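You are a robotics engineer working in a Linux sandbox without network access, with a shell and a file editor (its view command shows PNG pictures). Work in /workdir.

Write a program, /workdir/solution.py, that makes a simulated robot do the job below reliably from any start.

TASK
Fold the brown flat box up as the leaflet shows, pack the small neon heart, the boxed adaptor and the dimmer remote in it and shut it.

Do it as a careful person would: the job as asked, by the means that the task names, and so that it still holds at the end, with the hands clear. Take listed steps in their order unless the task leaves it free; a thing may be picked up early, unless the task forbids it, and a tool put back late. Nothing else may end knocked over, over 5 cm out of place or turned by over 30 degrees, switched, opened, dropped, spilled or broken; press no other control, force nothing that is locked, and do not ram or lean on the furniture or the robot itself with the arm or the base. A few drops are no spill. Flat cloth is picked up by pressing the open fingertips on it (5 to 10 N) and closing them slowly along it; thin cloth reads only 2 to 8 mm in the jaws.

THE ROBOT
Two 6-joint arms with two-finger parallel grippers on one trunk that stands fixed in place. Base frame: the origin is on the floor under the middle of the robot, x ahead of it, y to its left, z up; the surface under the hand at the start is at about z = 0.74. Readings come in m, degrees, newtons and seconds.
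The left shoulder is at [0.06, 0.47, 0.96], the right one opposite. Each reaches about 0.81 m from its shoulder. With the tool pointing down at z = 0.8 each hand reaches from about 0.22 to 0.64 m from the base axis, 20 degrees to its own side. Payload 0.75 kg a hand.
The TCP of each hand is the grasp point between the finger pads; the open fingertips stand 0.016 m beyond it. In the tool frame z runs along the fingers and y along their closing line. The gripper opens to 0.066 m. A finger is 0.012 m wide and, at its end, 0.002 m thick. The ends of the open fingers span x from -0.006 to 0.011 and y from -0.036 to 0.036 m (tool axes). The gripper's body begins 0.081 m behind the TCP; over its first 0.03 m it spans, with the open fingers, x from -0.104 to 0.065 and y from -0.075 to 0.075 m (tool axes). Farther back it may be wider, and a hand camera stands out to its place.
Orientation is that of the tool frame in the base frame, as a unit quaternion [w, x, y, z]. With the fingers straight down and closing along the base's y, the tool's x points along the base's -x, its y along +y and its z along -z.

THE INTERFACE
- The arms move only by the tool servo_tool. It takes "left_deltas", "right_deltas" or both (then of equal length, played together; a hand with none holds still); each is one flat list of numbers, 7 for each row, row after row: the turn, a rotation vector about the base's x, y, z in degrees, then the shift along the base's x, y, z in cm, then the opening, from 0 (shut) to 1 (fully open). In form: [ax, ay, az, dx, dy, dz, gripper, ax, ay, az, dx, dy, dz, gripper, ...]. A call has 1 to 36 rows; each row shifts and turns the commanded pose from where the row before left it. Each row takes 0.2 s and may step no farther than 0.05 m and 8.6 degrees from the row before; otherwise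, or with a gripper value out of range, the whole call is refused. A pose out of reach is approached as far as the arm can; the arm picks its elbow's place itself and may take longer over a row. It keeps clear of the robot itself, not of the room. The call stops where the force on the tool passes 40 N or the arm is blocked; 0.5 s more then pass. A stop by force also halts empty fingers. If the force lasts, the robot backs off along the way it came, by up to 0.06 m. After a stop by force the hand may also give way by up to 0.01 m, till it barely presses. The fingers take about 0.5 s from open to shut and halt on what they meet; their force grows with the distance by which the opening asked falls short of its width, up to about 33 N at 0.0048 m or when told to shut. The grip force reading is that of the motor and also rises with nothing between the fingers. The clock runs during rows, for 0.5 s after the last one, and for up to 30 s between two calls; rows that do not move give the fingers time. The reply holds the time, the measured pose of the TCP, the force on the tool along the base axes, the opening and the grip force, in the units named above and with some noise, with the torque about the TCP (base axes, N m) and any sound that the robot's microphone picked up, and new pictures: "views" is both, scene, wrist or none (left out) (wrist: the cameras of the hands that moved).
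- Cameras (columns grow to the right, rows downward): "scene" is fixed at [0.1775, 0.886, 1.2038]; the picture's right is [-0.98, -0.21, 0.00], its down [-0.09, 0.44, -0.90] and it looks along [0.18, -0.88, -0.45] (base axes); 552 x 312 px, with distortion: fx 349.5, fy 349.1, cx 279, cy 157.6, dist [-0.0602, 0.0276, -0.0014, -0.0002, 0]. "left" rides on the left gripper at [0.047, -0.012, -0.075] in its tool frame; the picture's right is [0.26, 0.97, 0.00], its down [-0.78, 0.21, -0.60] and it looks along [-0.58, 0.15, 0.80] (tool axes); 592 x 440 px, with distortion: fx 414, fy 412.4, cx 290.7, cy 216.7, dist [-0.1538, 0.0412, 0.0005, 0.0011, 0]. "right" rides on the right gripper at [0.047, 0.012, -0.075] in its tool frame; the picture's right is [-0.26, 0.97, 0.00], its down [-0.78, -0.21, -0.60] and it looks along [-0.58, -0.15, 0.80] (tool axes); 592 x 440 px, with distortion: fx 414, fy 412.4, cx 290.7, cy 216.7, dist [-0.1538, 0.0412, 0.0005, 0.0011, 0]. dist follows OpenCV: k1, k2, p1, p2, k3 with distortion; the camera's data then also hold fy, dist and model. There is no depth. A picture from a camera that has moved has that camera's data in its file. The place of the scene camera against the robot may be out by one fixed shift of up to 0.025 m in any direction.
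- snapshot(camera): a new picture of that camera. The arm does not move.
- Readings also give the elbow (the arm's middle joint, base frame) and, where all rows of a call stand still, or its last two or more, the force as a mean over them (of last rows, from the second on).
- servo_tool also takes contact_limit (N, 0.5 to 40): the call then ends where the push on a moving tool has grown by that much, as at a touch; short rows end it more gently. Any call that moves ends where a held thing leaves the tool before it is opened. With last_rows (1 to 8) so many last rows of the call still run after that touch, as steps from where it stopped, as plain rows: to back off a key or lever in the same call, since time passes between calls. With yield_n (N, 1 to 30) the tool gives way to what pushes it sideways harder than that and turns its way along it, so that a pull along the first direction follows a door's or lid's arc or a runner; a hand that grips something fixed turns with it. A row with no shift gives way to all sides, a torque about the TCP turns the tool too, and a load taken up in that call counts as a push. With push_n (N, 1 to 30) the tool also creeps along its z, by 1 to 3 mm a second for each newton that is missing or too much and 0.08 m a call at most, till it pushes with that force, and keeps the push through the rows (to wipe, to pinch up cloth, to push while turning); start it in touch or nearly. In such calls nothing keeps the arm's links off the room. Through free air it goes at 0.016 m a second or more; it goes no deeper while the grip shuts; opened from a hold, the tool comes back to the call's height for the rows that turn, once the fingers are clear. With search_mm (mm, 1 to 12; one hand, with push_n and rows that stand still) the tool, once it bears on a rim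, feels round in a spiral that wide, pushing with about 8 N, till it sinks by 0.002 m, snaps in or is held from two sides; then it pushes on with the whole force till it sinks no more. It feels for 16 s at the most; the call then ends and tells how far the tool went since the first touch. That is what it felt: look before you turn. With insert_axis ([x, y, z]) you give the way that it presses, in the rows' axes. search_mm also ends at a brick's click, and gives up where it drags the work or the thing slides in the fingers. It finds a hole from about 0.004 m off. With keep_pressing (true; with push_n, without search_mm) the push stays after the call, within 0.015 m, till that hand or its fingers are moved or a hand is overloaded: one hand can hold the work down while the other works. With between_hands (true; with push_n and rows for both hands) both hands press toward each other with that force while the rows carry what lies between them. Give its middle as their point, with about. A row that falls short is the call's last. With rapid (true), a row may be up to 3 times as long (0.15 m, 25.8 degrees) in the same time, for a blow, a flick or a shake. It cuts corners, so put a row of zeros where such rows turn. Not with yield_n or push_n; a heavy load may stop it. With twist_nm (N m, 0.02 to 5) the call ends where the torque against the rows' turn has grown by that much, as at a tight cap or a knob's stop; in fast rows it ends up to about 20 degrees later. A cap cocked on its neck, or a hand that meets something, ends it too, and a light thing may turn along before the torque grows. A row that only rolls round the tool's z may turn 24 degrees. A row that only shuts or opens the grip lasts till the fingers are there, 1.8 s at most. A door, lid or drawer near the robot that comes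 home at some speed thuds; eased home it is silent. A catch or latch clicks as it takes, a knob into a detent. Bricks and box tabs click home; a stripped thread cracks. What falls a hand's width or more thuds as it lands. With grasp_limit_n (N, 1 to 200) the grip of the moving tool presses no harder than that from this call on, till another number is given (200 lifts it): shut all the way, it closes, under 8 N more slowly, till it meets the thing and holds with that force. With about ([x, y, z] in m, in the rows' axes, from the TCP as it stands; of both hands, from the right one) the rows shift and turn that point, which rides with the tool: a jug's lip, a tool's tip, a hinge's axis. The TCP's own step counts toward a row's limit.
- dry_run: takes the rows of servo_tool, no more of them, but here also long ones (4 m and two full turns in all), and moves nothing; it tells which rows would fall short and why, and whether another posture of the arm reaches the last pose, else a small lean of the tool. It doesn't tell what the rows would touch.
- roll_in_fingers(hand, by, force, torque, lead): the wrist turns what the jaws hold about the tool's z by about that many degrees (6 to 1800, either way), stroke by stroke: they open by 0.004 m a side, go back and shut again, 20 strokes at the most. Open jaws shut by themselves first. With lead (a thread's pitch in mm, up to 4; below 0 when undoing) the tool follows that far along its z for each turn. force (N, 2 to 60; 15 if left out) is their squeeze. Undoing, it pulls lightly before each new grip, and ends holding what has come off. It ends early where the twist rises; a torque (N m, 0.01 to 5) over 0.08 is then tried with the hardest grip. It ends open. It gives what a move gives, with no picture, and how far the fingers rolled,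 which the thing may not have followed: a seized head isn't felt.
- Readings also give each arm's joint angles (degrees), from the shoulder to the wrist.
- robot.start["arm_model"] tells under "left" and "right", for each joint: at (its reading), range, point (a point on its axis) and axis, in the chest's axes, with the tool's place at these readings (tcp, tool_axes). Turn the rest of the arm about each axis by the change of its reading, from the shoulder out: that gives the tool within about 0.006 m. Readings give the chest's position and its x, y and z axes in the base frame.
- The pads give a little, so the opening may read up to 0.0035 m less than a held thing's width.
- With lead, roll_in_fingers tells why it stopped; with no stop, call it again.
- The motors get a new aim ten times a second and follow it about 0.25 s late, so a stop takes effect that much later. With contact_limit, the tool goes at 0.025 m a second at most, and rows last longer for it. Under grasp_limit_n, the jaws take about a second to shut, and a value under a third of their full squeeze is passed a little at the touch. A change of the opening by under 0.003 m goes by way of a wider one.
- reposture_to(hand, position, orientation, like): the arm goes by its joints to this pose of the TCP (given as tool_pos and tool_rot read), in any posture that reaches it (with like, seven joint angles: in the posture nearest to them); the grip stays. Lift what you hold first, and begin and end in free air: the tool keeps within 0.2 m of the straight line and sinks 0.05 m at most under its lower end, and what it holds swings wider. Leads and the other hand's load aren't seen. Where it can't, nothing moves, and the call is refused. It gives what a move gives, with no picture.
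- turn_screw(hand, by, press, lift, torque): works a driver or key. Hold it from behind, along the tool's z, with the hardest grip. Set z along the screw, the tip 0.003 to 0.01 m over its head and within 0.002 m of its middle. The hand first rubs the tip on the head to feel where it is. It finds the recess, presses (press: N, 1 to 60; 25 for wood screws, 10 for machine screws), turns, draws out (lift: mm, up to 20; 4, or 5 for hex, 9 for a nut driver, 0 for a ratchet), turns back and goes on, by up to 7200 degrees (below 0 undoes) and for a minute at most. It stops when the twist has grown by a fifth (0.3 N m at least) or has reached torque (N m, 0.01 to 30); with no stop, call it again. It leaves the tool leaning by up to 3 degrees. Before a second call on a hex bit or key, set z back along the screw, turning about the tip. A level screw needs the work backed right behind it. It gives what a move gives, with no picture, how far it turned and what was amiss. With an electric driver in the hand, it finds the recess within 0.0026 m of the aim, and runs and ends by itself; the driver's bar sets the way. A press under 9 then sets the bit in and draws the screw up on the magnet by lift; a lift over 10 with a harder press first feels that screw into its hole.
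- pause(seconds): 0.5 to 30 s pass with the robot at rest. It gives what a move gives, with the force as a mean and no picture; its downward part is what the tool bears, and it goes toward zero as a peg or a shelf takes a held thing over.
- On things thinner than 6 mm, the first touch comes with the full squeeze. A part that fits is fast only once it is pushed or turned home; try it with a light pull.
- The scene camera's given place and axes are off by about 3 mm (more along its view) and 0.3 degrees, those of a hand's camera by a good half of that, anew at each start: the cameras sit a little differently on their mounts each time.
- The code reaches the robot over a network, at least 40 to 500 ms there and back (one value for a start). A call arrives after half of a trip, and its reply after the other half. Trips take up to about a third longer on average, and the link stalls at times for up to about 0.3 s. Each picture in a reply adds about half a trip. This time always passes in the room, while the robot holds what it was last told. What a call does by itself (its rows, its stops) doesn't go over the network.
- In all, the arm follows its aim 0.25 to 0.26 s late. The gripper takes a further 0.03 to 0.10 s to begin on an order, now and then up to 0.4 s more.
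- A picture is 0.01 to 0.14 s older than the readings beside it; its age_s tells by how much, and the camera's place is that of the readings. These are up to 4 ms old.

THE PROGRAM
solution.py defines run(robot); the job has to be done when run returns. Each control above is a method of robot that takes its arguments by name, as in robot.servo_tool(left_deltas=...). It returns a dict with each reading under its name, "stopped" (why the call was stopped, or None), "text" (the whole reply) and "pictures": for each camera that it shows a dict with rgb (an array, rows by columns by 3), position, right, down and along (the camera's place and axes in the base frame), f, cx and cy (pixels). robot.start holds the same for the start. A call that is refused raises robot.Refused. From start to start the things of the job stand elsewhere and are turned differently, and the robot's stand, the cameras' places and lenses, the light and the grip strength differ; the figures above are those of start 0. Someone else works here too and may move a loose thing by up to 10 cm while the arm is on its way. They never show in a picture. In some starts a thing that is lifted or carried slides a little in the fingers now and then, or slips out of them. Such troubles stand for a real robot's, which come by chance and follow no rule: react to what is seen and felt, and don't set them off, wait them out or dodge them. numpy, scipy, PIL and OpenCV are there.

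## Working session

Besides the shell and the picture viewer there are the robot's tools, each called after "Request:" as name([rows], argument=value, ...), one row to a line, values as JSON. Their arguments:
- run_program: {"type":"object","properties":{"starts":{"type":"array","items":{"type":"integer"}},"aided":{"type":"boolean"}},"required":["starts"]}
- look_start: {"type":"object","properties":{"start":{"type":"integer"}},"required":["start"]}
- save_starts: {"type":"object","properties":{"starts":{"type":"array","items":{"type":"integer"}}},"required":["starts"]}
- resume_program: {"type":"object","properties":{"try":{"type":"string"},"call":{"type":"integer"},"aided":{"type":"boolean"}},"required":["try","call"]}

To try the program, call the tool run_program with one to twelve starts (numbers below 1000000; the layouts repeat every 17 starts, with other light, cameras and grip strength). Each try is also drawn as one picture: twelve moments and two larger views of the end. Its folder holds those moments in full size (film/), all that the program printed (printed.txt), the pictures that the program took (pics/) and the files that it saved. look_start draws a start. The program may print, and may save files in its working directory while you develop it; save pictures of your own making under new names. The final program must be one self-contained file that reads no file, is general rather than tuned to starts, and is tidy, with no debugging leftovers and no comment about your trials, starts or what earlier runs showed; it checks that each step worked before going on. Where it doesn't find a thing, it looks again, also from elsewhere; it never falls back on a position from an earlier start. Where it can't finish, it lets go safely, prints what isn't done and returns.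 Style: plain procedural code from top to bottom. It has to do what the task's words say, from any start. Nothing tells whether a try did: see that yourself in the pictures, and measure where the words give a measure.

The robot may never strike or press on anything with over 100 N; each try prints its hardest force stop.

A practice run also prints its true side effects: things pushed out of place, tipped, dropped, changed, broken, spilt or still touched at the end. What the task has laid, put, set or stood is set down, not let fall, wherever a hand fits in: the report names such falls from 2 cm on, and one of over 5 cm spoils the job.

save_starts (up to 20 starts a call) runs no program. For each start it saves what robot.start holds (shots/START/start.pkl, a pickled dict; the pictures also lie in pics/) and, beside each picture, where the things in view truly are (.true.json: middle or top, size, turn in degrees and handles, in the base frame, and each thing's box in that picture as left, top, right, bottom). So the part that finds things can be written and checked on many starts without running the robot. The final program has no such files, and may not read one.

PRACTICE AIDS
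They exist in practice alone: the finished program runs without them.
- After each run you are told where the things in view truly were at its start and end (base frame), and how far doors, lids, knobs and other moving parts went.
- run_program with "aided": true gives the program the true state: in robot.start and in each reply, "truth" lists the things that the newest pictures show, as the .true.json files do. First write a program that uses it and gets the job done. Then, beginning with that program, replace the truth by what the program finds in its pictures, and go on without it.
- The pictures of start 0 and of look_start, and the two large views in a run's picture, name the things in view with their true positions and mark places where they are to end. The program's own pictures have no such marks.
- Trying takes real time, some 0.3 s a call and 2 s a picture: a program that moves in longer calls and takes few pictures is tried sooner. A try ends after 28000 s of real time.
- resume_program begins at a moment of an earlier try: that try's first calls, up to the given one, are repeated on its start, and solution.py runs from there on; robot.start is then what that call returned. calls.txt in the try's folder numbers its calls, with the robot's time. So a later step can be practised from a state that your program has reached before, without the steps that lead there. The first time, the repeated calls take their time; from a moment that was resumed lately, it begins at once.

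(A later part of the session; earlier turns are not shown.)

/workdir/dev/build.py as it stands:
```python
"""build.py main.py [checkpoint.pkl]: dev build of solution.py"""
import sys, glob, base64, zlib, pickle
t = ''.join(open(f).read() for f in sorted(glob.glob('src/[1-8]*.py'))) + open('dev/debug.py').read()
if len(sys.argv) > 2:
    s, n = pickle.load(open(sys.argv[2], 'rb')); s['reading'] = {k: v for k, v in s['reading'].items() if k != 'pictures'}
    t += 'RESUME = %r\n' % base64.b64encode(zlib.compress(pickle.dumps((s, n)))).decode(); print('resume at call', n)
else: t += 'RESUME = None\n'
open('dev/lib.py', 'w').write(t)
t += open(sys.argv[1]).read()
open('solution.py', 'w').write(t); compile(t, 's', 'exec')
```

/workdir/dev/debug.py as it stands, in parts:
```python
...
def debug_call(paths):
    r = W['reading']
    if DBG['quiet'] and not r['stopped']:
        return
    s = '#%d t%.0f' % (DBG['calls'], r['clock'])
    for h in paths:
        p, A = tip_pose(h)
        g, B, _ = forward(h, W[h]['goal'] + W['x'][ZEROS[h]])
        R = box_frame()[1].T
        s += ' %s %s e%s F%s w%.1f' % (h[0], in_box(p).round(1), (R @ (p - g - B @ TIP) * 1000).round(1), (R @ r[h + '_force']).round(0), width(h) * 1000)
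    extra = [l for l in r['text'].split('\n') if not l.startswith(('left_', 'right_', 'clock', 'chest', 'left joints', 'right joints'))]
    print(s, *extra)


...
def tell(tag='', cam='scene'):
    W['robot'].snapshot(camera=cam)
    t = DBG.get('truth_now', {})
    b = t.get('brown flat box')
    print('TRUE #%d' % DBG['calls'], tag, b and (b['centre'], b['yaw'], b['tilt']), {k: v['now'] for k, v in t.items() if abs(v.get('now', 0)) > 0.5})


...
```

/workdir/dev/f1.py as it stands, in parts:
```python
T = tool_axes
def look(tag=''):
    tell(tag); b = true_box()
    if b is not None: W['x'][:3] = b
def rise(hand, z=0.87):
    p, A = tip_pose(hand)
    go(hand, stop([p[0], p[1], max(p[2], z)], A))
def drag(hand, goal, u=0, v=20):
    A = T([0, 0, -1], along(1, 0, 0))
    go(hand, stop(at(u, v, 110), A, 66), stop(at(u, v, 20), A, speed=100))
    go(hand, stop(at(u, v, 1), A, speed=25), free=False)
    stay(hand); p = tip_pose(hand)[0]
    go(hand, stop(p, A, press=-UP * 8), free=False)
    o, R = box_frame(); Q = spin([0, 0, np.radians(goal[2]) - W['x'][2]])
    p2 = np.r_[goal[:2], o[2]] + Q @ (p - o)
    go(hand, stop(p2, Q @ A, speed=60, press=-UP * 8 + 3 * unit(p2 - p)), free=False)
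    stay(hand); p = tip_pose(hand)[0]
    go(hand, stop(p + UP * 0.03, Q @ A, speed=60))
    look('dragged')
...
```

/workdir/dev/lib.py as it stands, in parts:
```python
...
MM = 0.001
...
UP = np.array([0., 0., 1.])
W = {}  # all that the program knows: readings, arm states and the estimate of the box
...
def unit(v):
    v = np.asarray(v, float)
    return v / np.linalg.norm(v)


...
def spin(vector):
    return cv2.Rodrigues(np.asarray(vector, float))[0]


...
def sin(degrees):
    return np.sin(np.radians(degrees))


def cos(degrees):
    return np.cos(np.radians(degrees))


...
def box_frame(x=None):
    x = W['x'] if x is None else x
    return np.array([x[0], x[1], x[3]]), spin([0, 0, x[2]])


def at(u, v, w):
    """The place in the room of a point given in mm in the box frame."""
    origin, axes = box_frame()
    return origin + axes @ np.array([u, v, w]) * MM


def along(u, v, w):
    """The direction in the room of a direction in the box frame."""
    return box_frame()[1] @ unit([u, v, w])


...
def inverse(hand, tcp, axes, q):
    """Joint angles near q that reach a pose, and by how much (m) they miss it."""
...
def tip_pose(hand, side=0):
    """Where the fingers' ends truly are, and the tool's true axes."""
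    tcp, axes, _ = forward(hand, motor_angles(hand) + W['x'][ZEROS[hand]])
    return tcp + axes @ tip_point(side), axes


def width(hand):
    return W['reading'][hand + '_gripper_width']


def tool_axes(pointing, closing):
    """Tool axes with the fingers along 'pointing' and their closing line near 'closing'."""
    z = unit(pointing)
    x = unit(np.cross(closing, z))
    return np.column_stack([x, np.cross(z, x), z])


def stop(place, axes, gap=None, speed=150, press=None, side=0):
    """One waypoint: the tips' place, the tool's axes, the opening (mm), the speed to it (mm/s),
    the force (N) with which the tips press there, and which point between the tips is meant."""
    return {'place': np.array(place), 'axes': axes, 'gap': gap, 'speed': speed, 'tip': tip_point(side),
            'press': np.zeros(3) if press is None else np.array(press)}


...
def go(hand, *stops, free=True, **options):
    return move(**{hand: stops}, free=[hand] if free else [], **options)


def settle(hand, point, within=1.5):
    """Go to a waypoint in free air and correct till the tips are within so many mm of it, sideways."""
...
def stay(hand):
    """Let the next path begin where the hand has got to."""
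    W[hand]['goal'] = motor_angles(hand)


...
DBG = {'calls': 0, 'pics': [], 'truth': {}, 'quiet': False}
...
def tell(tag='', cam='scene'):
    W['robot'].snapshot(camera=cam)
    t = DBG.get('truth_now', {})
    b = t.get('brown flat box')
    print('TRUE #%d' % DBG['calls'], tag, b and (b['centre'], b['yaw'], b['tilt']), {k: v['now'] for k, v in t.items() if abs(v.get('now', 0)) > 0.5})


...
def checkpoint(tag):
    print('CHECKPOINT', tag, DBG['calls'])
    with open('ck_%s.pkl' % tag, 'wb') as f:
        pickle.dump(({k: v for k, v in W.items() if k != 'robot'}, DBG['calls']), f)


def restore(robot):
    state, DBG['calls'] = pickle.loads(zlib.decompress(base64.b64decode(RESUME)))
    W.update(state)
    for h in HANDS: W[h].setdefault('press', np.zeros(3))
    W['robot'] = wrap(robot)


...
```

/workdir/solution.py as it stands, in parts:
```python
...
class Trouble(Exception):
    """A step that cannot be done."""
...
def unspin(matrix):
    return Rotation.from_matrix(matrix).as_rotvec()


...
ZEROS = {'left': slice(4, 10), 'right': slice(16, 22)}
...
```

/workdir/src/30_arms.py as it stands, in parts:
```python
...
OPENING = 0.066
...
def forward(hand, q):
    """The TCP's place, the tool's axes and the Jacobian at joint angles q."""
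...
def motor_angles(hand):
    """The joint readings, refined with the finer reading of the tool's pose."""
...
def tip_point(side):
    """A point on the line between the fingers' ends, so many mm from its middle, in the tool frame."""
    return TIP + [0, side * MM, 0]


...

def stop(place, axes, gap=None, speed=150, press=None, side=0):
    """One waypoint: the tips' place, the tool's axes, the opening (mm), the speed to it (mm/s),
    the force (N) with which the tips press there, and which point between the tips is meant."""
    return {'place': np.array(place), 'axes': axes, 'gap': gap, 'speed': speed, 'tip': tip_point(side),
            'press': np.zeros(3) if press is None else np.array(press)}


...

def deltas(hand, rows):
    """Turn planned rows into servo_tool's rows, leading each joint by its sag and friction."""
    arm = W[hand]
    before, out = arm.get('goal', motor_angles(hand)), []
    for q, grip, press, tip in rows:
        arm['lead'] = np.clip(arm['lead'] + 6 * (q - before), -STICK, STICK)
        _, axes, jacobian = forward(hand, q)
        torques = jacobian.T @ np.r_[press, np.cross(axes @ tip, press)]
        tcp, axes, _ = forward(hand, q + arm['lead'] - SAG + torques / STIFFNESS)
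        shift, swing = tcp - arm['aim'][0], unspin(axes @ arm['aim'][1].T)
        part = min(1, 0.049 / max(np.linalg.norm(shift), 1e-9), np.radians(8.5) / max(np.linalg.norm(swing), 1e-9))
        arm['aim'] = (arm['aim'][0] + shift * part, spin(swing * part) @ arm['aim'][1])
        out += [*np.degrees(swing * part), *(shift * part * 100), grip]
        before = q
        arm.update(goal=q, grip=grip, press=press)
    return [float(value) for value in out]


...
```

View /workdir/tmp/a.png

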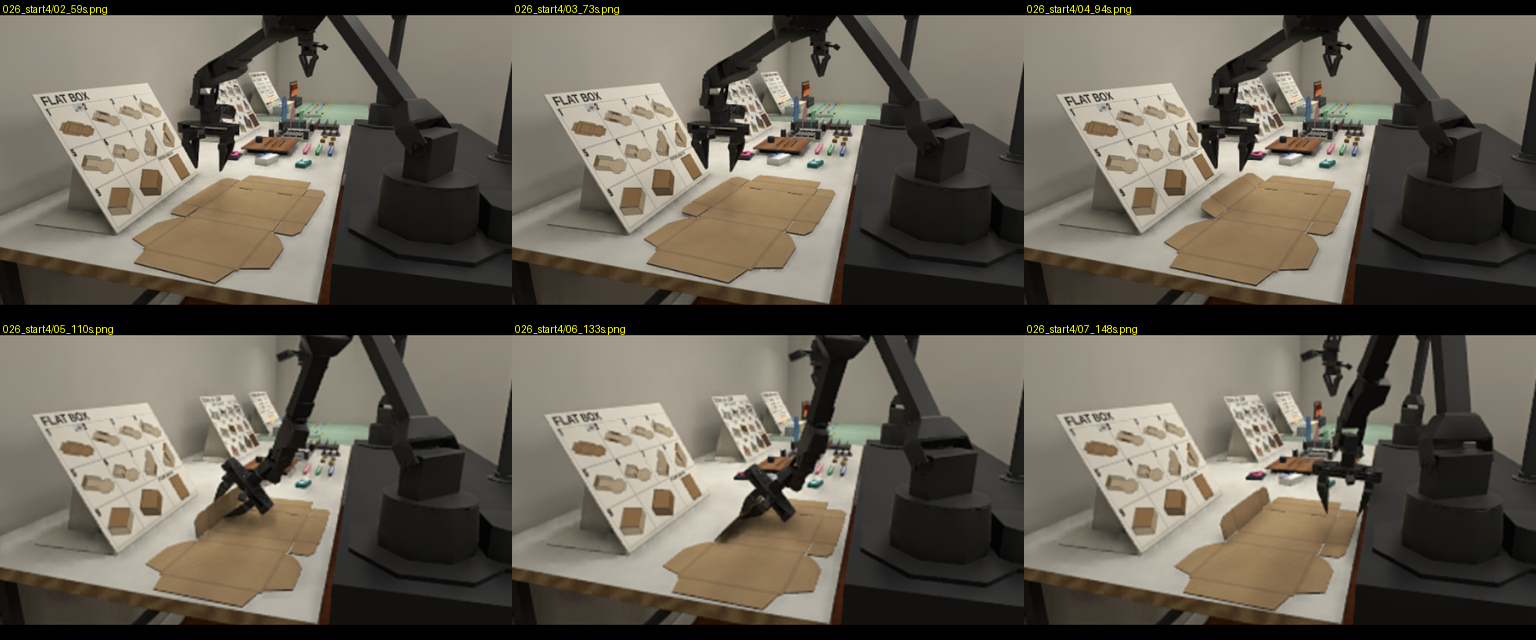

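```bash
cd /workdir
python3 - <<'E'
t=open('dev/f1.py').read()
t=t[:t.index('def drag')]
t+='''
def press_on(hand, u, v, A, f=14, gap=66):
    go(hand, stop(at(u, v, 110), A, gap), stop(at(u, v, 20), A, speed=100))
    go(hand, stop(at(u, v, 0), A, speed=25), free=False)
    stay(hand); p = tip_pose(hand)[0]
    go(hand, stop(p, A, press=-UP * f), free=False)
    return p
def let_go(hand, up=0.09):
    stay(hand); p, A = tip_pose(hand)
    go(hand, stop(p + UP * 0.015, A, speed=50), stop(p + UP * up, A))
def drag(hand, goal, u=0, v=40):
    A = T(along(0, -0.55, -1), along(1, 0, 0))
    p = press_on(hand, u, v, A, 12)
    o, R = box_frame(); Q = spin([0, 0, np.radians(goal[2]) - W['x'][2]])
    p2 = np.r_[goal[:2], o[2]] + Q @ (p - o)
    go(hand, stop(p2, Q @ A, speed=50, press=-UP * 12 + 6 * unit(p2 - p)), free=False)
    let_go(hand)
    look('dragged')
def cycle(hand, name, crease, out, length, flip, theta, top=46, N=10):
    crease, out = np.array(crease, float), np.array(out, float)
    axes = lambda beta: T(along(*(out * sin(beta)), -cos(beta)), flip * along(*out, 0))
    inside = 60 - length if theta < 20 else 8
    gap = min(66, inside + length * cos(theta) + (6 if theta < 20 else 12))
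    spot = crease - out * inside
    tip = -flip * gap / 2
    go(hand, stop(at(*spot, 25 + length * sin(theta)), axes(-2), gap, side=tip), grasp_limit_n=200)
    settle(hand, stop(at(*spot, max(20, 8 + length * sin(theta))), axes(-2), side=tip))
    go(hand, stop(at(*spot, 12), axes(-2), speed=60, side=tip), stop(at(*spot, 1), axes(-2), speed=20, side=tip), free=False)
    stay(hand); p = tip_pose(hand, tip)[0]; f = -UP * 12
    go(hand, stop(p, axes(-2.2), press=f, side=tip), free=False)
    go(hand, stop(p, axes(-2.2), gap - 20, press=f, side=tip + 3 * flip), free=False, grasp_limit_n=5)
    log = []; still = 0
    for b in [0] + list(range(12, top, 12)) + [top] * 14:
        g = width(hand) / MM
        if g < 10 and b == top: b, N, f = top + 3, 30, -UP * 6
        go(hand, stop(p, axes(b), max(0, g - 10), speed=30, press=f, side=-g / 2 * flip), free=False, grasp_limit_n=N)
        r = W['reading']; log += ['|b%d w%.0f N%.0f z%.0f' % (b, width(hand) * 1000, r[hand + '_finger_force'], r[hand + '_force'][2])]
        if r[hand + '_finger_force'] < 1 and theta < 20: break
        still = still + 1 if b >= top and abs(g - width(hand) / MM) < 1.5 else 0
        if still > 4: break
    tell('held')
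    g = width(hand) / MM
    stay(hand); p = tip_pose(hand, -g / 2 * flip)[0]
    back = max(0, b - 30) if g > 20 else 0
    go(hand, stop(p, axes(back), speed=60, press=-UP * 6, side=-g / 2 * flip), free=False)
    wide = min(66, g + 25)
    go(hand, stop(p + UP * 0.005, axes(back), side=-g / 2 * flip), stop(p + UP * 0.007, axes(back), wide, side=-wide / 2 * flip), stop(p + UP * 0.065, axes(0), side=-wide / 2 * flip), free=False, grasp_limit_n=200)
    print(name, *log); look('rest')
    return DBG['truth'][name]['now']
def ear(s, e, top=140, flip=1):
    """s: side sign, e: -1 front, +1 back"""
    def pose(a, w, out=0, **k):
        d = np.array([-s * sin(a), e * cos(a), 0]); n = np.array([cos(a), s * e * sin(a), 0])
        return stop(at(*(np.array([s * (96.5 + out), e * 78.3, w]) + 35 * d)), T([0, 0, -1], flip * along(*n)), **k)
    go('left', pose(0, 100, 9, gap=44)); settle('left', pose(0, 68, 9), 2)
    go('left', pose(0, 22, 8, speed=60), free=False)
    go('left', pose(0, 22, 0, gap=0, speed=15), free=False, grasp_limit_n=200)
    tell('pinched w%.1f' % (width('left') * 1000))
    DBG['quiet'] = False
    go('left', *[pose(a, 22, speed=80) for a in range(10, top + 1, 10)], free=False)
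    W['reading'] = W['robot'].pause(seconds=4); tell('held'); DBG['quiet'] = True
    go('left', *[pose(a, 22, speed=80) for a in range(top - 10, 79, -10)], free=False)
    go('left', pose(80, 24, gap=25), pose(80, 100), free=False)
    look('rest')
'''
open('dev/steps.py','w').write(t)
b=open('dev/build.py').read().replace("t += open(sys.argv[1]).read()","t += open('dev/steps.py').read() + open(sys.argv[1]).read()")
open('dev/build.py','w').write(b)
E
cat > dev/f2.py <<'E'
def run(robot):
    restore(robot); DBG['quiet'] = True
    rise('left'); look()
    drag('left', (0.388, 0.22, 6))
    theta = 0
    for k in range(6):
        theta = cycle('left', 'side-', (-96.5, -30), (-1, 0), 53.2, -1, theta)
        if theta > 70: break
    rise('left'); drag('left', (0.36, 0.22, 0))
    checkpoint('sides')
    for s in (1, -1):
        rise('left'); go('left', stop(at(s * 96, 0, 150), T([0, 0, -1], along(1, 0, 0))))
        press_on('right', -s * 50, -172, T(along(0, 0.55, -1), along(-1, 0, 0)))
        try: ear(s, -1)
        except Trouble as e: print(e)
        let_go('right')
    checkpoint('ears')
E
python3 dev/build.py dev/f2.py runs/026_start4/ck_sides.pkl
```

```text
resume at call 171
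```

Request:
resume_program(try="026_start4", call=171, aided=true)

```text
start 4: the program ran to its end; ended at 335 s after 98 calls; force stops 1, the hardest at 41 N; side effects: order box left side is still touched; order box left back ear is still touched; picture: runs/027_start4/film.png
truly, at the start (base frame, m): brown flat box middle [0.391, 0.135, 0.741], turned -10.0 degrees; small neon heart middle [0.578, -0.184, 0.749], turned 95.0 degrees; brown flat box inside top [0.391, 0.137, 0.743], turned -10.0 degrees; boxed adaptor middle [0.445, -0.15, 0.752], turned -106.0 degrees; dimmer remote middle [0.322, -0.143, 0.748], turned -102.0 degrees; slotted deck middle [0.475, -0.35, 0.773], turned -90.0 degrees; brown flat box left side middle [0.27, 0.156, 0.741], turned to 0.0 degrees (shut 90.0, open 0.0); pink light bar middle [0.34, -0.355, 0.749], turned -90.0 degrees; deck rest middle [0.475, -0.35, 0.75], turned -90.0 degrees; brown flat box left front ear middle [0.252, 0.05, 0.741], turned to -0.0 degrees (shut 90.0, open 0.0); brown flat box front wall middle [0.373, 0.028, 0.741], turned to -0.0 degrees (shut 90.0, open 0.0); green light bar middle [0.295, -0.355, 0.749], turned -90.0 degrees; brown flat box wall top middle [0.368, -0.001, 0.741], turned to -0.0 degrees (shut 90.0, open 0.0); brown flat box left back ear middle [0.288, 0.262, 0.741], turned to 0.0 degrees (shut 90.0, open 0.0); brown flat box back wall middle [0.409, 0.242, 0.741], turned to -0.0 degrees (shut 90.0, open 0.0); blue light bar middle [0.25, -0.355, 0.749], turned -90.0 degrees
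truly, at the end (base frame, m): brown flat box middle [0.25, 0.355, 0.756], turned 7.0 degrees; small neon heart middle [0.578, -0.184, 0.749], turned 95.0 degrees; brown flat box inside top [0.249, 0.356, 0.758], turned 7.0 degrees; boxed adaptor middle [0.445, -0.15, 0.752], turned -106.0 degrees; dimmer remote middle [0.322, -0.143, 0.748], turned -102.0 degrees; brown flat box inner wall middle [0.268, 0.188, 0.762], turned to 0.9 degrees (shut 90.0, open 0.0); brown flat box wall top middle [0.265, 0.217, 0.761], turned to 0.8 degrees (shut 90.0, open 0.0); brown flat box right front ear middle [0.35, 0.26, 0.811], turned to 10.6 degrees (shut 90.0, open 0.0); brown flat box front wall middle [0.262, 0.247, 0.76], turned to -0.0 degrees (shut 90.0, open 0.0); brown flat box left front ear middle [0.182, 0.239, 0.758], turned to -3.2 degrees (shut 90.0, open 0.0); brown flat box right side middle [0.343, 0.367, 0.808], turned to 72.7 degrees (shut 90.0, open 0.0); brown flat box left side middle [0.171, 0.346, 0.754], turned to 136.4 degrees (shut 90.0, open 0.0); leaflet middle [0.694, 0.244, 0.873], turned -87.0 degrees; brown flat box right back ear middle [0.331, 0.473, 0.805], turned to 0.1 degrees (shut 90.0, open 0.0); brown flat box back wall middle [0.238, 0.462, 0.753], turned to 0.1 degrees (shut 90.0, open 0.0); slotted deck middle [0.475, -0.35, 0.773], turned -90.0 degrees
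truly, parts that move: brown flat box left side turns from 90 (shut) to 0 (open) degrees: 0 at the start, 0 to 140.5 on the way, 136.4 at the end; brown flat box left front ear turns from 90 (shut) to 0 (open) degrees: -0 at the start, -6.6 to 0.2 on the way, -3.2 at the end; brown flat box front wall turns from 90 (shut) to 0 (open) degrees: -0 at the start, -0.9 to 2.3 on the way, -0 at the end; brown flat box wall top turns from 90 (shut) to 0 (open) degrees: -0 at the start, -0 to 1.3 on the way, 0.8 at the end; brown flat box left back ear turns from 90 (shut) to 0 (open) degrees: 0 at the start, -9.5 to 0.6 on the way, -3.2 at the end; brown flat box back wall turns from 90 (shut) to 0 (open) degrees: -0 at the start, -0.6 to 0.2 on the way, 0.1 at the end; brown flat box inner wall turns from 90 (shut) to 0 (open) degrees: -0 at the start, -0 to 1.2 on the way, 0.9 at the end; brown flat box right front ear turns from 90 (shut) to 0 (open) degrees: -0 at the start, -0.1 to 10.6 on the way, 10.6 at the end
'side+': 74.3}
side- |b0 w44 N5 z18 |b12 w36 N4 z15 |b24 w27 N2 z16 |b36 w18 N0 z17 |b46 w7 N0 z16 |b49 w2 N26 z15 |b49 w2 N26 z16 |b49 w2 N26 z16 |b49 w2 N26 z15 |b49 w2 N26 z15 |b49 w2 N26 z16
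TRUE #231 rest ([0.38, 0.221, 0.742], -1.0, 0) {'side-': 78.8, 'front ear-': -1.2, 'back ear-': -1.2, 'side+': 74.3}
TRUE #238 dragged ([0.355, 0.215, 0.741], -1.0, 0) {'side+': 74.2, 'side-': 78.3, 'back ear-': -1.2, 'front ear-': -1.2}
CHECKPOINT sides 238
TRUE #250 pinched w2.0 ([0.356, 0.217, 0.743], -1.0, 0) {'inner': 0.8, 'front': -0.9, 'front ear-': -1.2, 'side+': 90.1, 'side-': 78.3, 'back': -0.6, 'back ear-': -1.2}
the left hand cannot reach [0.424 0.158 0.762]
#251 t302 r [ -46.  -164.1   96.1] e[2.1 4.4 2.7] F[ 1. -0. -1.] w66.0 stops so far: 1, the hardest at 41 N
#252 t303 l [ 100.3 -120.3  133. ] e[ 3.  -3.9  3.4] F[ 0.  0. -3.] w2.0 stops so far: 1, the hardest at 41 N
#253 t305 l [-77.9 -13.  178.5] e[ 18.1 -13.   28.5] F[ 11. -10.   9.] w2.6 stops so far: 1, the hardest at 41 N
#254 t308 r [  49.2 -176.7   16.2] e[-0.8 -4.7 -3.8] F[1. 1. 2.] w66.0 stops so far: 1, the hardest at 41 N
#255 t309 r [  50.8 -170.6    0.7] e[0.8 1.4 0.7] F[-3. -5.  2.] w66.0 stops so far: 1, the hardest at 41 N
#256 t311 r [  51.  -170.3    0.5] e[ 0.2  0.3 -0.2] F[-1. -4. 22.] w65.7 stops so far: 1, the hardest at 41 N
#257 t312 l [-123.1  -98.9   78.9] e[-17.6  14.4 -21.1] F[-2.  3. -1.] w44.6 stops so far: 1, the hardest at 41 N
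#258 t313 l [-105.7 -115.6   68.2] e[-0.2 -2.3  0.2] F[-3.  3. -1.] w44.6 stops so far: 1, the hardest at 41 N
#259 t314 l [-104.9 -113.    66.1] e[ 0.6  0.3 -1.9] F[ 1. -4. -1.] w44.6 stops so far: 1, the hardest at 41 N
#260 t316 l [-104.9 -112.    22.1] e[-0.4  1.3  0.1] F[ 1. -0.  2.] w44.6 stops so far: 1, the hardest at 41 N
#261 t317 l [ -97.6 -111.8   21.9] e[-1.1  1.5 -0.1] F[-2.  3.  1.] w0.0 stops so far: 1, the hardest at 41 N
TRUE #262 pinched w0.0 ([0.25, 0.313, 0.772], 3.0, 29) {'front ear-': -0.9, 'front ear+': 10.6, 'side-': 133.0, 'side+': 73.4, 'back ear-': -1.3}
#263 t323 l [-72.5 -56.3  28.8] e[ 1.5 -4.8  6.8] F[ 2. -6. -0.] w0.0 stops so far: 1, the hardest at 41 N
TRUE #265 held ([0.25, 0.354, 0.756], 7.0, 15) {'inner': 1.2, 'top': 1.3, 'front': 2.3, 'front ear+': 10.6, 'front ear-': -3.2, 'side+': 72.7, 'side-': 136.3, 'back ear-': -3.3}
TRUE #268 rest ([0.25, 0.354, 0.756], 7.0, 15) {'inner': 0.9, 'top': 0.8, 'front ear+': 10.6, 'front ear-': -3.2, 'side+': 72.7, 'side-': 136.2, 'back ear-': -3.2}
CHECKPOINT ears 269
```

```bash
cd /workdir; head -c 2500 runs/027_start4/printed.txt; cat > tmp/o1.py <<'E'
import sys,pickle
exec(open('dev/lib.py').read())
W.update(pickle.load(open('runs/027_start4/ck_sides.pkl','rb'))[0])
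print(np.degrees(W['left']['range']).round(0), W['x'][:4])
q=W['left']['goal']
for ang in range(0,-181,-30):
    q,m=inverse('left',np.array([0.42,0.15,0.78]),tool_axes([0,0,-1],[cos(ang),sin(ang),0]),q); print(ang,np.degrees(q).round(0),round(m,4))
E
python3 tmp/o1.py
```

```text
TRUE #173  ([0.375, 0.217, 0.741], 0.0, 0) {'side+': 74.6}
TRUE #179 dragged ([0.386, 0.22, 0.741], 0.0, 0) {'side+': 74.5}
TRUE #190 held ([0.384, 0.22, 0.742], 0.0, 0) {'side-': 13.0, 'side+': 74.4}
side- |b0 w54 N9 z21 |b12 w54 N9 z20 |b24 w53 N9 z20 |b36 w50 N9 z23 |b46 w40 N0 z16
TRUE #193 rest ([0.383, 0.22, 0.741], 0.0, 0) {'side-': 13.0, 'side+': 74.4}
TRUE #208 held ([0.383, 0.22, 0.741], 0.0, 0) {'side-': 62.9, 'side+': 74.4}
side- |b0 w55 N9 z22 |b12 w54 N8 z22 |b24 w51 N8 z21 |b36 w48 N9 z23 |b46 w48 N9 z24 |b46 w48 N8 z26 |b46 w48 N8 z25 |b46 w48 N8 z26 |b46 w48 N8 z26
TRUE #211 rest ([0.384, 0.22, 0.741], 0.0, 0) {'side-': 33.6, 'side+': 74.4}
TRUE #228 held ([0.38, 0.221, 0.741], -1.0, 0) {'side-': 135.6, 'front ear-': -2.4, 'back ear-': -2.4, 'side+': 74.3}
side- |b0 w44 N5 z18 |b12 w36 N4 z15 |b24 w27 N2 z16 |b36 w18 N0 z17 |b46 w7 N0 z16 |b49 w2 N26 z15 |b49 w2 N26 z16 |b49 w2 N26 z16 |b49 w2 N26 z15 |b49 w2 N26 z15 |b49 w2 N26 z16
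TRUE #231 rest ([0.38, 0.221, 0.742], -1.0, 0) {'side-': 78.8, 'front ear-': -1.2, 'back ear-': -1.2, 'side+': 74.3}
TRUE #238 dragged ([0.355, 0.215, 0.741], -1.0, 0) {'side+': 74.2, 'side-': 78.3, 'back ear-': -1.2, 'front ear-': -1.2}
CHECKPOINT sides 238
TRUE #250 pinched w2.0 ([0.356, 0.217, 0.743], -1.0, 0) {'inner': 0.8, 'front': -0.9, 'front ear-': -1.2, 'side+': 90.1, 'side-': 78.3, 'back': -0.6, 'back ear-': -1.2}
the left hand cannot reach [0.424 0.158 0.762]
#251 t302 r [ -46.  -164.1   96.1] e[2.1 4.4 2.7] F[ 1. -0. -1.] w66.0 stops so far: 1, the hardest at 41 N
#252 t303 l [ 100.3 -120.3  133. ] e[ 3.  -3.9  3.4] F[ 0.  0. -3.] w2.0 stops so far: 1, the hardest at 41 N
#253 t305 l [-77.9 -13.  178.5] e[ 18.1 -13.   28.5] F[ 11. -10.   9.] w2.6 stops so far: 1, the hardest at 41 N
#254 t308 r [  49.2 -176.7   16.2] e[-0.8 -4.7 -3.8] F[1. 1. 2.] w66.0 stops so far: 1, the hardest at 41 N
#255 t309 r [  50.8 -170.6    0.7] e[0.8 1.4 0.7] F[-3. -5.  2.] w66.0 stops so far: 1, the hardest at 41 N
#256 t311 r [  51.  -170.3    0.5] e[ 0.2  0.3 -0.2] F[-1. -4. 22.] w65.7 stops so far: 1, the hardest at 41 N
#257 t312 l [-123.1  -98.9   78.9] e[-17.6  14.4 -21.1] F[-2.  3. -1.] w44.6 stops so far: 1, the hardest at 41 N
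#258 t313 l [-105.7 -115.6   68.2] e[-0.2 -2.3  0.2] F[-3.  3. -1.] w44.6 stops so far: 1, the hardest at 41 N
#259 t314 l [-104.9 -113.    66.1] e[ 0.6  0.3 -1.9] F[ 1. -4. -1.] w44.6 stops so far: 1, the hardest at 41 N
#260 t316 l [-104.9 -112.    22.1] e[-0.4  1.3  0.1] F[ 1. -0.  2.][[-175.  175.]
 [-104.   70.]
 [   2.  178.]
 [-175.  175.]
 [-105.  126.]
 [-175.  175.]] [ 0.355  0.215 -0.017  0.74 ]
0 [ 42.  40.  86.  -0.  55. -48.] 0.0
-30 [ 42.  40.  86.  -0.  55. -78.] 0.0
-60 [  42.   40.   86.   -0.   55. -108.] 0.0
-90 [  42.   40.   86.   -0.   55. -138.] 0.0
-120 [  42.   40.   86.   -0.   55. -168.] 0.0
-150 [  42.   40.   86.   -0.   55. -174.] 0.0428
-180 [  42.   40.   86.   -0.   55. -174.] 0.0952
```

```bash
cd /workdir
cat >> dev/steps.py <<'E'
def right_finger(v, w, gap, tilt, which, u=0, **k):
    A = T(along(0, sin(tilt), -cos(tilt)), along(0, 1, 0))
    return stop(at(u, v, w), A, gap, side=which * gap / 2, **k)
def front_up():
    A = T([0, 0, -1], along(-1, 0, 0))
    go('left', stop(at(-103, 20, 110), A, 40), stop(at(-103, 20, 70), A))
    go('left', stop(at(-103, 20, 22), A, speed=60), free=False)
    go('left', stop(at(-96.5, 20, 22), A, 0, speed=15), free=False)
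    go('left', stop(at(-96.5, 20, 60), A, speed=50), free=False); tell('lifted')
    N = lambda v, w, **k: right_finger(v, w, 66, 45, -1, -40, **k)
    go('right', N(-250, 110), N(-225, 55))
    DBG['quiet'] = False
    go('right', N(-180, 12, speed=60))
    go('left', stop(at(-96.5, 20, 22), A, speed=50, press=-UP * 3), free=False); tell('lowered')
    go('right', N(-165, 18, speed=40), N(-140, 28, speed=40), free=False); tell('1')
    go('right', N(-110, 38, speed=40), free=False); tell('2')
    go('right', N(-80, 38, speed=40), free=False); tell('3')
    W['reading'] = W['robot'].pause(seconds=4)
    go('right', N(-130, 38, speed=80), N(-190, 80), N(-200, 130)); look('front rest')
    DBG['quiet'] = True
def carry(goal):
    stay('left'); p, A = tip_pose('left')
    o, R = box_frame(); Q = spin([0, 0, np.radians(goal[2]) - W['x'][2]])
    go('left', stop(np.r_[goal[:2], o[2]] + Q @ (p - o), Q @ A, speed=60), free=False)
    look('carried')
def roll():
    F = lambda v, w, gap=50, tilt=5, **k: right_finger(v, w, gap, tilt, 1, -10, **k)
    go('right', F(-175, 120), F(-165, 68, speed=80))
    DBG['quiet'] = False
    go('right', F(-125, 82, speed=50), F(-90, 90, speed=50), free=False); tell('a')
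    go('right', F(-61, 90, speed=40), F(-45, 76, speed=40), F(-40, 61, speed=40), free=False); tell('b')
    go('right', F(-48, 44, 38, 3, speed=20), free=False); tell('c')
    go('right', F(-60, 31, 25, 2, speed=20), free=False); tell('d')
    go('right', F(-72, 26, 12, 2, speed=20), free=False); tell('e')
    go('right', F(-78, 26, 0, 2, speed=20), free=False); tell('f')
    W['reading'] = W['robot'].pause(seconds=4)
    go('right', F(-66, 28, 24, 2, speed=20), free=False); look('opened')
    DBG['quiet'] = True
E
cat > dev/f3.py <<'E'
def run(robot):
    restore(robot); DBG['quiet'] = True
    for s in (1, -1):
        rise('left'); go('left', stop(at(s * 96, 0, 150), T([0, 0, -1], along(-s, 0, 0))))
        press_on('right', -s * 70, -178, T(along(0, 0.55, -1), along(1, 0, 0)), gap=20)
        ear(s, -1, flip=-s)
        let_go('right')
    checkpoint('ears')
    front_up()
    carry((0.36, 0.11, 0))
    checkpoint('front')
    roll()
    checkpoint('rolled')
E
sed -i "s/print('TRUE #%d' % DBG\['calls'\], tag, b and (b\['centre'\], b\['yaw'\], b\['tilt'\]), {k: v\['now'\] for k, v in t.items() if abs(v.get('now', 0)) > 0.5})/print('T%d' % DBG['calls'], tag, b and (*b['centre'], b['yaw'], b['tilt']), ' '.join('%s=%.0f' % (k.replace('ont ear', 'e').replace('ack ear', 'e'), v['now']) for k, v in sorted(t.items()) if abs(v.get('now', 0)) > 2))/" dev/debug.py
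python3 - <<'E'
t=open('/workdir/dev/debug.py').read()
t=t.replace("    print(s, *extra)","    import re\n    print(s, re.sub(r'stops so far: \\d+, the hardest at \\d+ N', '', ' '.join(extra)))")
open('/workdir/dev/debug.py','w').write(t)
E
python3 dev/build.py dev/f3.py runs/027_start4/ck_sides.pkl
```

```text
resume at call 238
```

Request:
resume_program(try="027_start4", call=238, aided=true)

```text
start 4: the program crashed; ended at 283 s after 1 calls; force stops 0; side effects: none; picture: runs/028_start4/film.png
truly, at the start (base frame, m): brown flat box middle [0.391, 0.135, 0.741], turned -10.0 degrees; small neon heart middle [0.578, -0.184, 0.749], turned 95.0 degrees; brown flat box inside top [0.391, 0.137, 0.743], turned -10.0 degrees; boxed adaptor middle [0.445, -0.15, 0.752], turned -106.0 degrees; dimmer remote middle [0.322, -0.143, 0.748], turned -102.0 degrees; slotted deck middle [0.475, -0.35, 0.773], turned -90.0 degrees; brown flat box left side middle [0.27, 0.156, 0.741], turned to 0.0 degrees (shut 90.0, open 0.0); pink light bar middle [0.34, -0.355, 0.749], turned -90.0 degrees; deck rest middle [0.475, -0.35, 0.75], turned -90.0 degrees; brown flat box left front ear middle [0.252, 0.05, 0.741], turned to -0.0 degrees (shut 90.0, open 0.0); brown flat box front wall middle [0.373, 0.028, 0.741], turned to -0.0 degrees (shut 90.0, open 0.0); green light bar middle [0.295, -0.355, 0.749], turned -90.0 degrees; brown flat box wall top middle [0.368, -0.001, 0.741], turned to -0.0 degrees (shut 90.0, open 0.0); brown flat box left back ear middle [0.288, 0.262, 0.741], turned to 0.0 degrees (shut 90.0, open 0.0); brown flat box back wall middle [0.409, 0.242, 0.741], turned to -0.0 degrees (shut 90.0, open 0.0); blue light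 bar middle [0.25, -0.355, 0.749], turned -90.0 degrees
truly, at the end (base frame, m): brown flat box middle [0.355, 0.215, 0.741], turned -1.0 degrees; small neon heart middle [0.578, -0.184, 0.749], turned 95.0 degrees; brown flat box inside top [0.355, 0.217, 0.743], turned -1.0 degrees; boxed adaptor middle [0.445, -0.15, 0.752], turned -106.0 degrees; dimmer remote middle [0.322, -0.143, 0.748], turned -102.0 degrees; brown flat box back wall middle [0.357, 0.323, 0.741], turned to 0.0 degrees (shut 90.0, open 0.0); brown flat box right side middle [0.458, 0.213, 0.767], turned to 74.2 degrees (shut 90.0, open 0.0); brown flat box left side middle [0.253, 0.217, 0.768], turned to 78.3 degrees (shut 90.0, open 0.0); brown flat box right back ear middle [0.46, 0.321, 0.767], turned to 0.1 degrees (shut 90.0, open 0.0); brown flat box left back ear middle [0.254, 0.324, 0.767], turned to -1.2 degrees (shut 90.0, open 0.0); brown flat box front wall middle [0.353, 0.107, 0.742], turned to 0.0 degrees (shut 90.0, open 0.0); brown flat box right front ear middle [0.456, 0.106, 0.767], turned to 0.0 degrees (shut 90.0, open 0.0); brown flat box left front ear middle [0.25, 0.109, 0.767], turned to -1.2 degrees (shut 90.0, open 0.0); brown flat box lid middle [0.358, 0.426, 0.741], turned to -0.0 degrees (shut 90.0, open 0.0); brown flat box wall top middle [0.352, 0.077, 0.742], turned to -0.0 degrees (shut 90.0, open 0.0); brown flat box right lid wing middle [0.471, 0.428, 0.742], turned to 0.2 degrees (shut 90.0, open 0.0)
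truly, parts that move: brown flat box left side turns from 90 (shut) to 0 (open) degrees: 0 at the start, 0 to 135.6 on the way, 78.3 at the end; brown flat box left front ear turns from 90 (shut) to 0 (open) degrees: -0 at the start, -2.4 to 0.2 on the way, -1.2 at the end; brown flat box front wall turns from 90 (shut) to 0 (open) degrees: -0 at the start, -0 to 0.4 on the way, 0 at the end; brown flat box wall top turns from 90 (shut) to 0 (open) degrees: -0 at the start, -0 to -0 on the way, -0 at the end; brown flat box left back ear turns from 90 (shut) to 0 (open) degrees: 0 at the start, -2.4 to 0.5 on the way, -1.2 at the end; brown flat box back wall turns from 90 (shut) to 0 (open) degrees: -0 at the start, -0.2 to 0.1 on the way, 0 at the end; brown flat box inner wall turns from 90 (shut) to 0 (open) degrees: -0 at the start, -0 to -0 on the way, -0 at the end; brown flat box right side turns from 90 (shut) to 0 (open) degrees: 74.6 at the start, 74.2 to 74.6 on the way, 74.2 at the end
Traceback (most recent call last):
  File "solution.py", line 658, in run
    rise('left'); go('left', stop(at(s * 96, 0, 150), T([0, 0, -1], along(-s, 0, 0))))
                  ~~^^^^^^^^^^^^^^^^^^^^^^^^^^^^^^^^^^^^^^^^^^^^^^^^^^^^^^^^^^^^^^^^^^
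  File "solution.py", line 287, in go
    return move(**{hand: stops}, free=[hand] if free else [], **options)
  File "solution.py", line 262, in move
    paths = {hand: plan(hand, stops) for hand, stops in zip(HANDS, (left, right)) if len(stops)}
                   ~~~~^^^^^^^^^^^^^
  File "solution.py", line 235, in plan
    raise Trouble(f'the {hand} hand cannot reach {target.round(3)}')
<run_path>.Trouble: the left hand cannot reach [0.451 0.213 0.89 ]
```

```bash
cd /workdir; python3 - <<'E'
t=open('src/30_arms.py').read()
old=t[t.index('def stop('):t.index('def deltas(')]
new='''def stop(place, axes, gap=None, speed=150, press=None, side=0, swing=False):
    """One waypoint: the tips' place, the tool's axes, the opening (mm), the speed to it (mm/s), the force (N)
    with which the tips press there, which point between the tips is meant, and whether the arm may swing there
    by its joints instead of going straight."""
    return {'place': np.array(place), 'axes': axes, 'gap': gap, 'speed': speed, 'tip': tip_point(side),
            'press': np.zeros(3) if press is None else np.array(press), 'swing': swing}


def posture(hand, point):
    """Joint angles that reach a waypoint with the forearm upright, or None."""
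    tcp = point['place'] - point['axes'] @ point['tip']
    x, y, _ = tcp - 0.15 * point['axes'][:, 2] - W[hand]['points'][0]
    waist = np.degrees(np.arctan2(y, x)) * (-1 if hand == 'left' else 1)
    for roll in (0, 110, -110):
        q, miss = inverse(hand, tcp, point['axes'], np.radians([waist, 25, 95, 0, 60, roll]))
        if miss < 0.001:
            return q
    return None


def straight(hand, q, point, least):
    """The joint angles along a straight way to a waypoint."""
    tcp, axes, _ = forward(hand, q)
    place = tcp + axes @ point['tip']
    shift, twist = point['place'] - place, unspin(point['axes'] @ axes.T)
    pace = point['speed'] * MM * 0.2
    count = int(np.ceil(max(np.linalg.norm(shift) / pace, np.linalg.norm(twist) / min(0.11, pace * 12), least) - 0.02))
    path = []
    for t in np.arange(1, count + 1) / count:
        tool = spin(twist * t) @ axes
        q, miss = inverse(hand, place + shift * t - tool @ point['tip'], tool, q)
        if miss > 0.004:
            raise Trouble(f'the {hand} hand cannot reach {point["place"].round(3)}')
        path.append(q)
    return path


def swinging(hand, q, point, least):
    """The joint angles along a swing of the joints to a waypoint."""
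    goal = posture(hand, point)
    if goal is None:
        raise Trouble(f'the {hand} hand cannot reach {point["place"].round(3)}')
    rates = [forward(hand, q + (goal - q) * t)[2] @ (goal - q) for t in (0, 0.5, 1)]
    count = int(np.ceil(max(least, *(max(np.linalg.norm(r[:3]) / 0.04, np.linalg.norm(r[3:]) / 0.135) for r in rates))))
    return [q + (goal - q) * t for t in np.arange(1, count + 1) / count]


def plan(hand, stops):
    """Cut a path into rows: the motors' angles, the opening and the force for each."""
    arm = W[hand]
    zeros = W['x'][ZEROS[hand]]
    q, grip, press, rows = arm.get('goal', motor_angles(hand)) + zeros, arm['grip'], arm['press'], []
    for point in stops:
        new_grip = grip if point['gap'] is None else min(1.0, point['gap'] * MM / OPENING)
        least = max(abs(new_grip - grip) / 0.5, np.linalg.norm(point['press'] - press) / 6, 0.5)
        path = (swinging if point['swing'] else straight)(hand, q, point, least)
        for t, q in zip(np.arange(1, len(path) + 1) / len(path), path):
            rows.append((q - zeros, grip + (new_grip - grip) * t, press + (point['press'] - press) * t, point['tip']))
        grip, press = new_grip, point['press']
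    return rows


'''
open('src/30_arms.py','w').write(t.replace(old,new))
E
cat > dev/fake.py <<'E'
"""Runs solution.py against an ideal arm, to catch planning errors."""
import sys, pickle, os, numpy as np, traceback
G = {}; exec(compile(open('/workdir/solution.py').read(), 'solution.py', 'exec'), G)
os.makedirs('/workdir/tmp/fake', exist_ok=True); os.chdir('/workdir/tmp/fake')
W = G['W']; S = {'t': 0, 'calls': 0}
start = pickle.load(open('/workdir/shots/%s/start.pkl' % (sys.argv[1] if len(sys.argv) > 1 else 4), 'rb'))
def reading():
    r = dict(W['reading'], stopped=None, text='', clock=S['t'], pictures=start['pictures']); r.pop('truth', None)
    for h in G['HANDS']:
        if 'goal' not in W[h]: continue
        q = W[h]['goal']; p, A, _ = G['forward'](h, q); x, y, z, w = G['Rotation'].from_matrix(A).as_quat()
        r.update({h + '_tool_pos': p, h + '_tool_rot': [w, x, y, z], h + '_joint angles': np.insert(np.degrees(q), 2, 0),
                  h + '_gripper_width': max(0.002, W[h]['grip'] * 0.066), h + '_finger_force': 5.0, h + '_force': np.zeros(3)})
    return r
class R:
    Refused = Exception
    start = start
    def servo_tool(**k):
        S['t'] += 0.7 + 0.2 * len(k.get('left_deltas') or k['right_deltas']) / 7; S['calls'] += 1
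        return reading()
    def snapshot(**k): return reading()
    def pause(seconds): S['t'] += seconds; return reading()
G['tell'] = lambda *a, **k: None; G['true_box'] = lambda: None; G['debug_call'] = lambda p: None
G['DBG']['truth'] = __import__('collections').defaultdict(lambda: {'now': 80})
try: G['run'](R)
except Exception: print(traceback.format_exc()[-900:])
print('fake', S)
E
sed -i "s/go('left', stop(at(s \* 96, 0, 150), T(\[0, 0, -1\], along(-s, 0, 0))))/go('left', stop(at(s * 96, -40, 150), T([0, 0, -1], along(-s, 0, 0)), swing=True))/" dev/f3.py
python3 - <<'E'
t=open('/workdir/dev/steps.py').read()
t=t.replace("go(hand, stop(at(u, v, 110), A, gap), stop(at(u, v, 20), A, speed=100))","go(hand, stop(at(u, v, 110), A, gap, swing=True), stop(at(u, v, 20), A, speed=100))")
t=t.replace("go('left', stop(at(-103, 20, 110), A, 40), stop","go('left', stop(at(-103, 20, 120), A, 40, swing=True), stop")
t=t.replace("go('right', N(-250, 110), N","go('right', N(-250, 110, swing=True), N")
t=t.replace("""    look('carried')""","""    W['x'][:3] = goal[0], goal[1], np.radians(goal[2]); look('carried')""")
open('/workdir/dev/steps.py','w').write(t)
E
python3 dev/build.py dev/f3.py runs/027_start4/ck_sides.pkl; python3 dev/fake.py
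```

```text
resume at call 238
CHECKPOINT ears 266
CHECKPOINT front 279
CHECKPOINT rolled 288
fake {'t': 114.80000000000003, 'calls': 46}
```

Request:
resume_program(try="027_start4", call=238, aided=true)

```text
start 4: the program ran to its end; ended at 405 s after 70 calls; force stops 0; side effects: order box left side is still touched; picture: runs/029_start4/film.png
truly, at the start (base frame, m): brown flat box middle [0.391, 0.135, 0.741], turned -10.0 degrees; small neon heart middle [0.578, -0.184, 0.749], turned 95.0 degrees; brown flat box inside top [0.391, 0.137, 0.743], turned -10.0 degrees; boxed adaptor middle [0.445, -0.15, 0.752], turned -106.0 degrees; dimmer remote middle [0.322, -0.143, 0.748], turned -102.0 degrees; slotted deck middle [0.475, -0.35, 0.773], turned -90.0 degrees; brown flat box left side middle [0.27, 0.156, 0.741], turned to 0.0 degrees (shut 90.0, open 0.0); pink light bar middle [0.34, -0.355, 0.749], turned -90.0 degrees; deck rest middle [0.475, -0.35, 0.75], turned -90.0 degrees; brown flat box left front ear middle [0.252, 0.05, 0.741], turned to -0.0 degrees (shut 90.0, open 0.0); brown flat box front wall middle [0.373, 0.028, 0.741], turned to -0.0 degrees (shut 90.0, open 0.0); green light bar middle [0.295, -0.355, 0.749], turned -90.0 degrees; brown flat box wall top middle [0.368, -0.001, 0.741], turned to -0.0 degrees (shut 90.0, open 0.0); brown flat box left back ear middle [0.288, 0.262, 0.741], turned to 0.0 degrees (shut 90.0, open 0.0); brown flat box back wall middle [0.409, 0.242, 0.741], turned to -0.0 degrees (shut 90.0, open 0.0); blue light bar middle [0.25, -0.355, 0.749], turned -90.0 degrees
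truly, at the end (base frame, m): brown flat box middle [0.364, 0.112, 0.741], turned 0.0 degrees; small neon heart middle [0.578, -0.184, 0.749], turned 95.0 degrees; brown flat box inside top [0.364, 0.114, 0.743], turned 0.0 degrees; boxed adaptor middle [0.445, -0.15, 0.752], turned -106.0 degrees; dimmer remote middle [0.322, -0.143, 0.748], turned -102.0 degrees; brown flat box left side middle [0.267, 0.112, 0.768], turned to 89.6 degrees (shut 90.0, open 0.0); brown flat box front wall middle [0.364, 0.01, 0.758], turned to 39.0 degrees (shut 90.0, open 0.0); brown flat box wall top middle [0.364, -0.013, 0.777], turned to 1.2 degrees (shut 90.0, open 0.0); brown flat box left front ear middle [0.297, 0.031, 0.768], turned to 85.8 degrees (shut 90.0, open 0.0); brown flat box inner wall middle [0.364, -0.035, 0.797], turned to 1.2 degrees (shut 90.0, open 0.0); brown flat box left back ear middle [0.266, 0.219, 0.768], turned to -1.1 degrees (shut 90.0, open 0.0); brown flat box right front ear middle [0.441, 0.028, 0.775], turned to 78.3 degrees (shut 90.0, open 0.0); brown flat box back wall middle [0.363, 0.22, 0.741], turned to 0.0 degrees (shut 90.0, open 0.0); brown flat box right side middle [0.468, 0.113, 0.767], turned to 72.8 degrees (shut 90.0, open 0.0); brown flat box left lid wing middle [0.25, 0.326, 0.742], turned to 0.4 degrees (shut 90.0, open 0.0); brown flat box lid middle [0.363, 0.323, 0.742], turned to -0.0 degrees (shut 90.0, open 0.0)
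truly, parts that move: brown flat box left side turns from 90 (shut) to 0 (open) degrees: 0 at the start, 0 to 90.1 on the way, 89.6 at the end; brown flat box left front ear turns from 90 (shut) to 0 (open) degrees: -0 at the start, -1.3 to 139.5 on the way, 85.8 at the end; brown flat box front wall turns from 90 (shut) to 0 (open) degrees: -0 at the start, -2.8 to 74.3 on the way, 39 at the end; brown flat box wall top turns from 90 (shut) to 0 (open) degrees: -0 at the start, -1.3 to 10.8 on the way, 1.2 at the end; brown flat box left back ear turns from 90 (shut) to 0 (open) degrees: 0 at the start, -1.2 to 0 on the way, -1.1 at the end; brown flat box back wall turns from 90 (shut) to 0 (open) degrees: -0 at the start, -1.4 to 0.2 on the way, 0 at the end; brown flat box right side turns from 90 (shut) to 0 (open) degrees: 74.2 at the start, 72.8 to 90.3 on the way, 72.8 at the end; brown flat box right back ear turns from 90 (shut) to 0 (open) degrees: 0.1 at the start, 0.1 to 0.1 on the way, 0.1 at the end
8 side+=75 side-=78
T265 pinched w2.0 (0.351, 0.222, 0.742, 1.0, 0) fre+=78 side+=75 side-=89
#266 t340 l [-72.8 -50.   24.2] e[1.3 1.5 2.2] F[ 2. -3. -3.] w2.0 
T268 held (0.35, 0.222, 0.746, 1.0, 1) fre+=78 fre-=140 side+=75 side-=90
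T271 rest (0.35, 0.222, 0.742, 1.0, 0) fre+=78 fre-=79 side+=75 side-=79
CHECKPOINT ears 272
T277 lifted (0.346, 0.218, 0.766, 0.0, 10) fre+=78 fre-=79 side+=75 side-=80
#279 t366 r [ -41.3 -156.3   34.6] e[-1.3  0.3 -0.7] F[-1. -2.  2.] w65.7 
#280 t368 l [-97.   23.7  21.2] e[-0.5  3.7 -0.8] F[-1.  4. 19.] w2.0 
T281 lowered (0.347, 0.223, 0.741, 1.0, 0) front=8 fre+=78 fre-=79 inner=3 side+=75 side-=90 top=4
#282 t370 r [ -36.5 -122.    44.7] e[ 3.5 -5.4 -6.6] F[-2. -6.  1.] w66.0 
T283 1 (0.347, 0.223, 0.741, 1.0, 0) front=17 fre+=78 fre-=80 inner=10 side+=75 side-=89 top=11
#284 t372 r [-34.2 -95.1  53. ] e[ 5.8 -8.5 -8.3] F[-3. -7.  0.] w66.0 
T285 2 (0.347, 0.224, 0.741, 1.0, 0) front=40 fre+=78 fre-=86 side+=75 side-=90 top=3
#286 t374 r [-31.5 -66.4  51.7] e[ 8.5 -9.7 -9.7] F[ -3. -10.   4.] w66.0 
T287 3 (0.348, 0.224, 0.741, 1.0, 0) front=73 fre+=84 fre-=89 side+=73 side-=90
#289 t381 r [ -41.  -176.1  151.9] e[-1.   0.6 -1.4] F[ 1.  2. -2.] w65.7 
T290 front rest (0.348, 0.224, 0.741, 2.0, 0) front=39 fre+=78 fre-=86 side+=73 side-=90
T292 carried (0.362, 0.113, 0.741, -1.0, 0) front=39 fre+=78 fre-=86 side+=73 side-=90
CHECKPOINT front 292
#294 t390 r [  -8.7 -113.1   84.6] e[ 1.3  1.8 -3.2] F[-3. -5.  0.] w49.8 
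T295 a (0.364, 0.115, 0.741, 1.0, 0) front=39 fre+=78 fre-=86 side+=73 side-=90
#296 t392 r [ -8.2 -63.8  54.7] e[ 1.8  1.1 -4.1] F[-4. -6.  2.] w49.8 
T297 b (0.364, 0.114, 0.741, 1.0, 0) front=39 fre+=78 fre-=86 side+=73 side-=90
#298 t394 r [ -9.6 -67.3  38.6] e[ 0.4 -0.4 -4.4] F[-4. -7.  1.] w38.0 
T299 c (0.364, 0.114, 0.741, 1.0, 0) front=39 fre+=78 fre-=86 side+=73 side-=90
#300 t396 r [-10.  -72.4  23. ] e[-0.   0.1 -7.6] F[-0.  1.  1.] w24.8 
T301 d (0.364, 0.113, 0.741, 1.0, 0) front=39 fre+=78 fre-=86 side+=73 side-=90
#302 t397 r [-10.  -77.5  19.5] e[ 0.   0.5 -6.3] F[ 4.  8. -1.] w11.9 
T303 e (0.364, 0.113, 0.741, 1.0, 0) front=39 fre+=78 fre-=86 side+=73 side-=90
#304 t399 r [-10.6 -79.8  19.1] e[-0.6 -1.8 -6.9] F[-0.  1. -1.] w0.0 
T305 f (0.364, 0.113, 0.741, 0.0, 0) front=39 fre+=78 fre-=86 side+=73 side-=90
#307 t405 r [-10.2 -79.7  21.7] e[-0.2 -1.7 -5.9] F[ 1.  1. -2.] w24.1 
T308 opened (0.364, 0.112, 0.741, 0.0, 0) front=39 fre+=78 fre-=86 side+=73 side-=90
CHECKPOINT rolled 308
```

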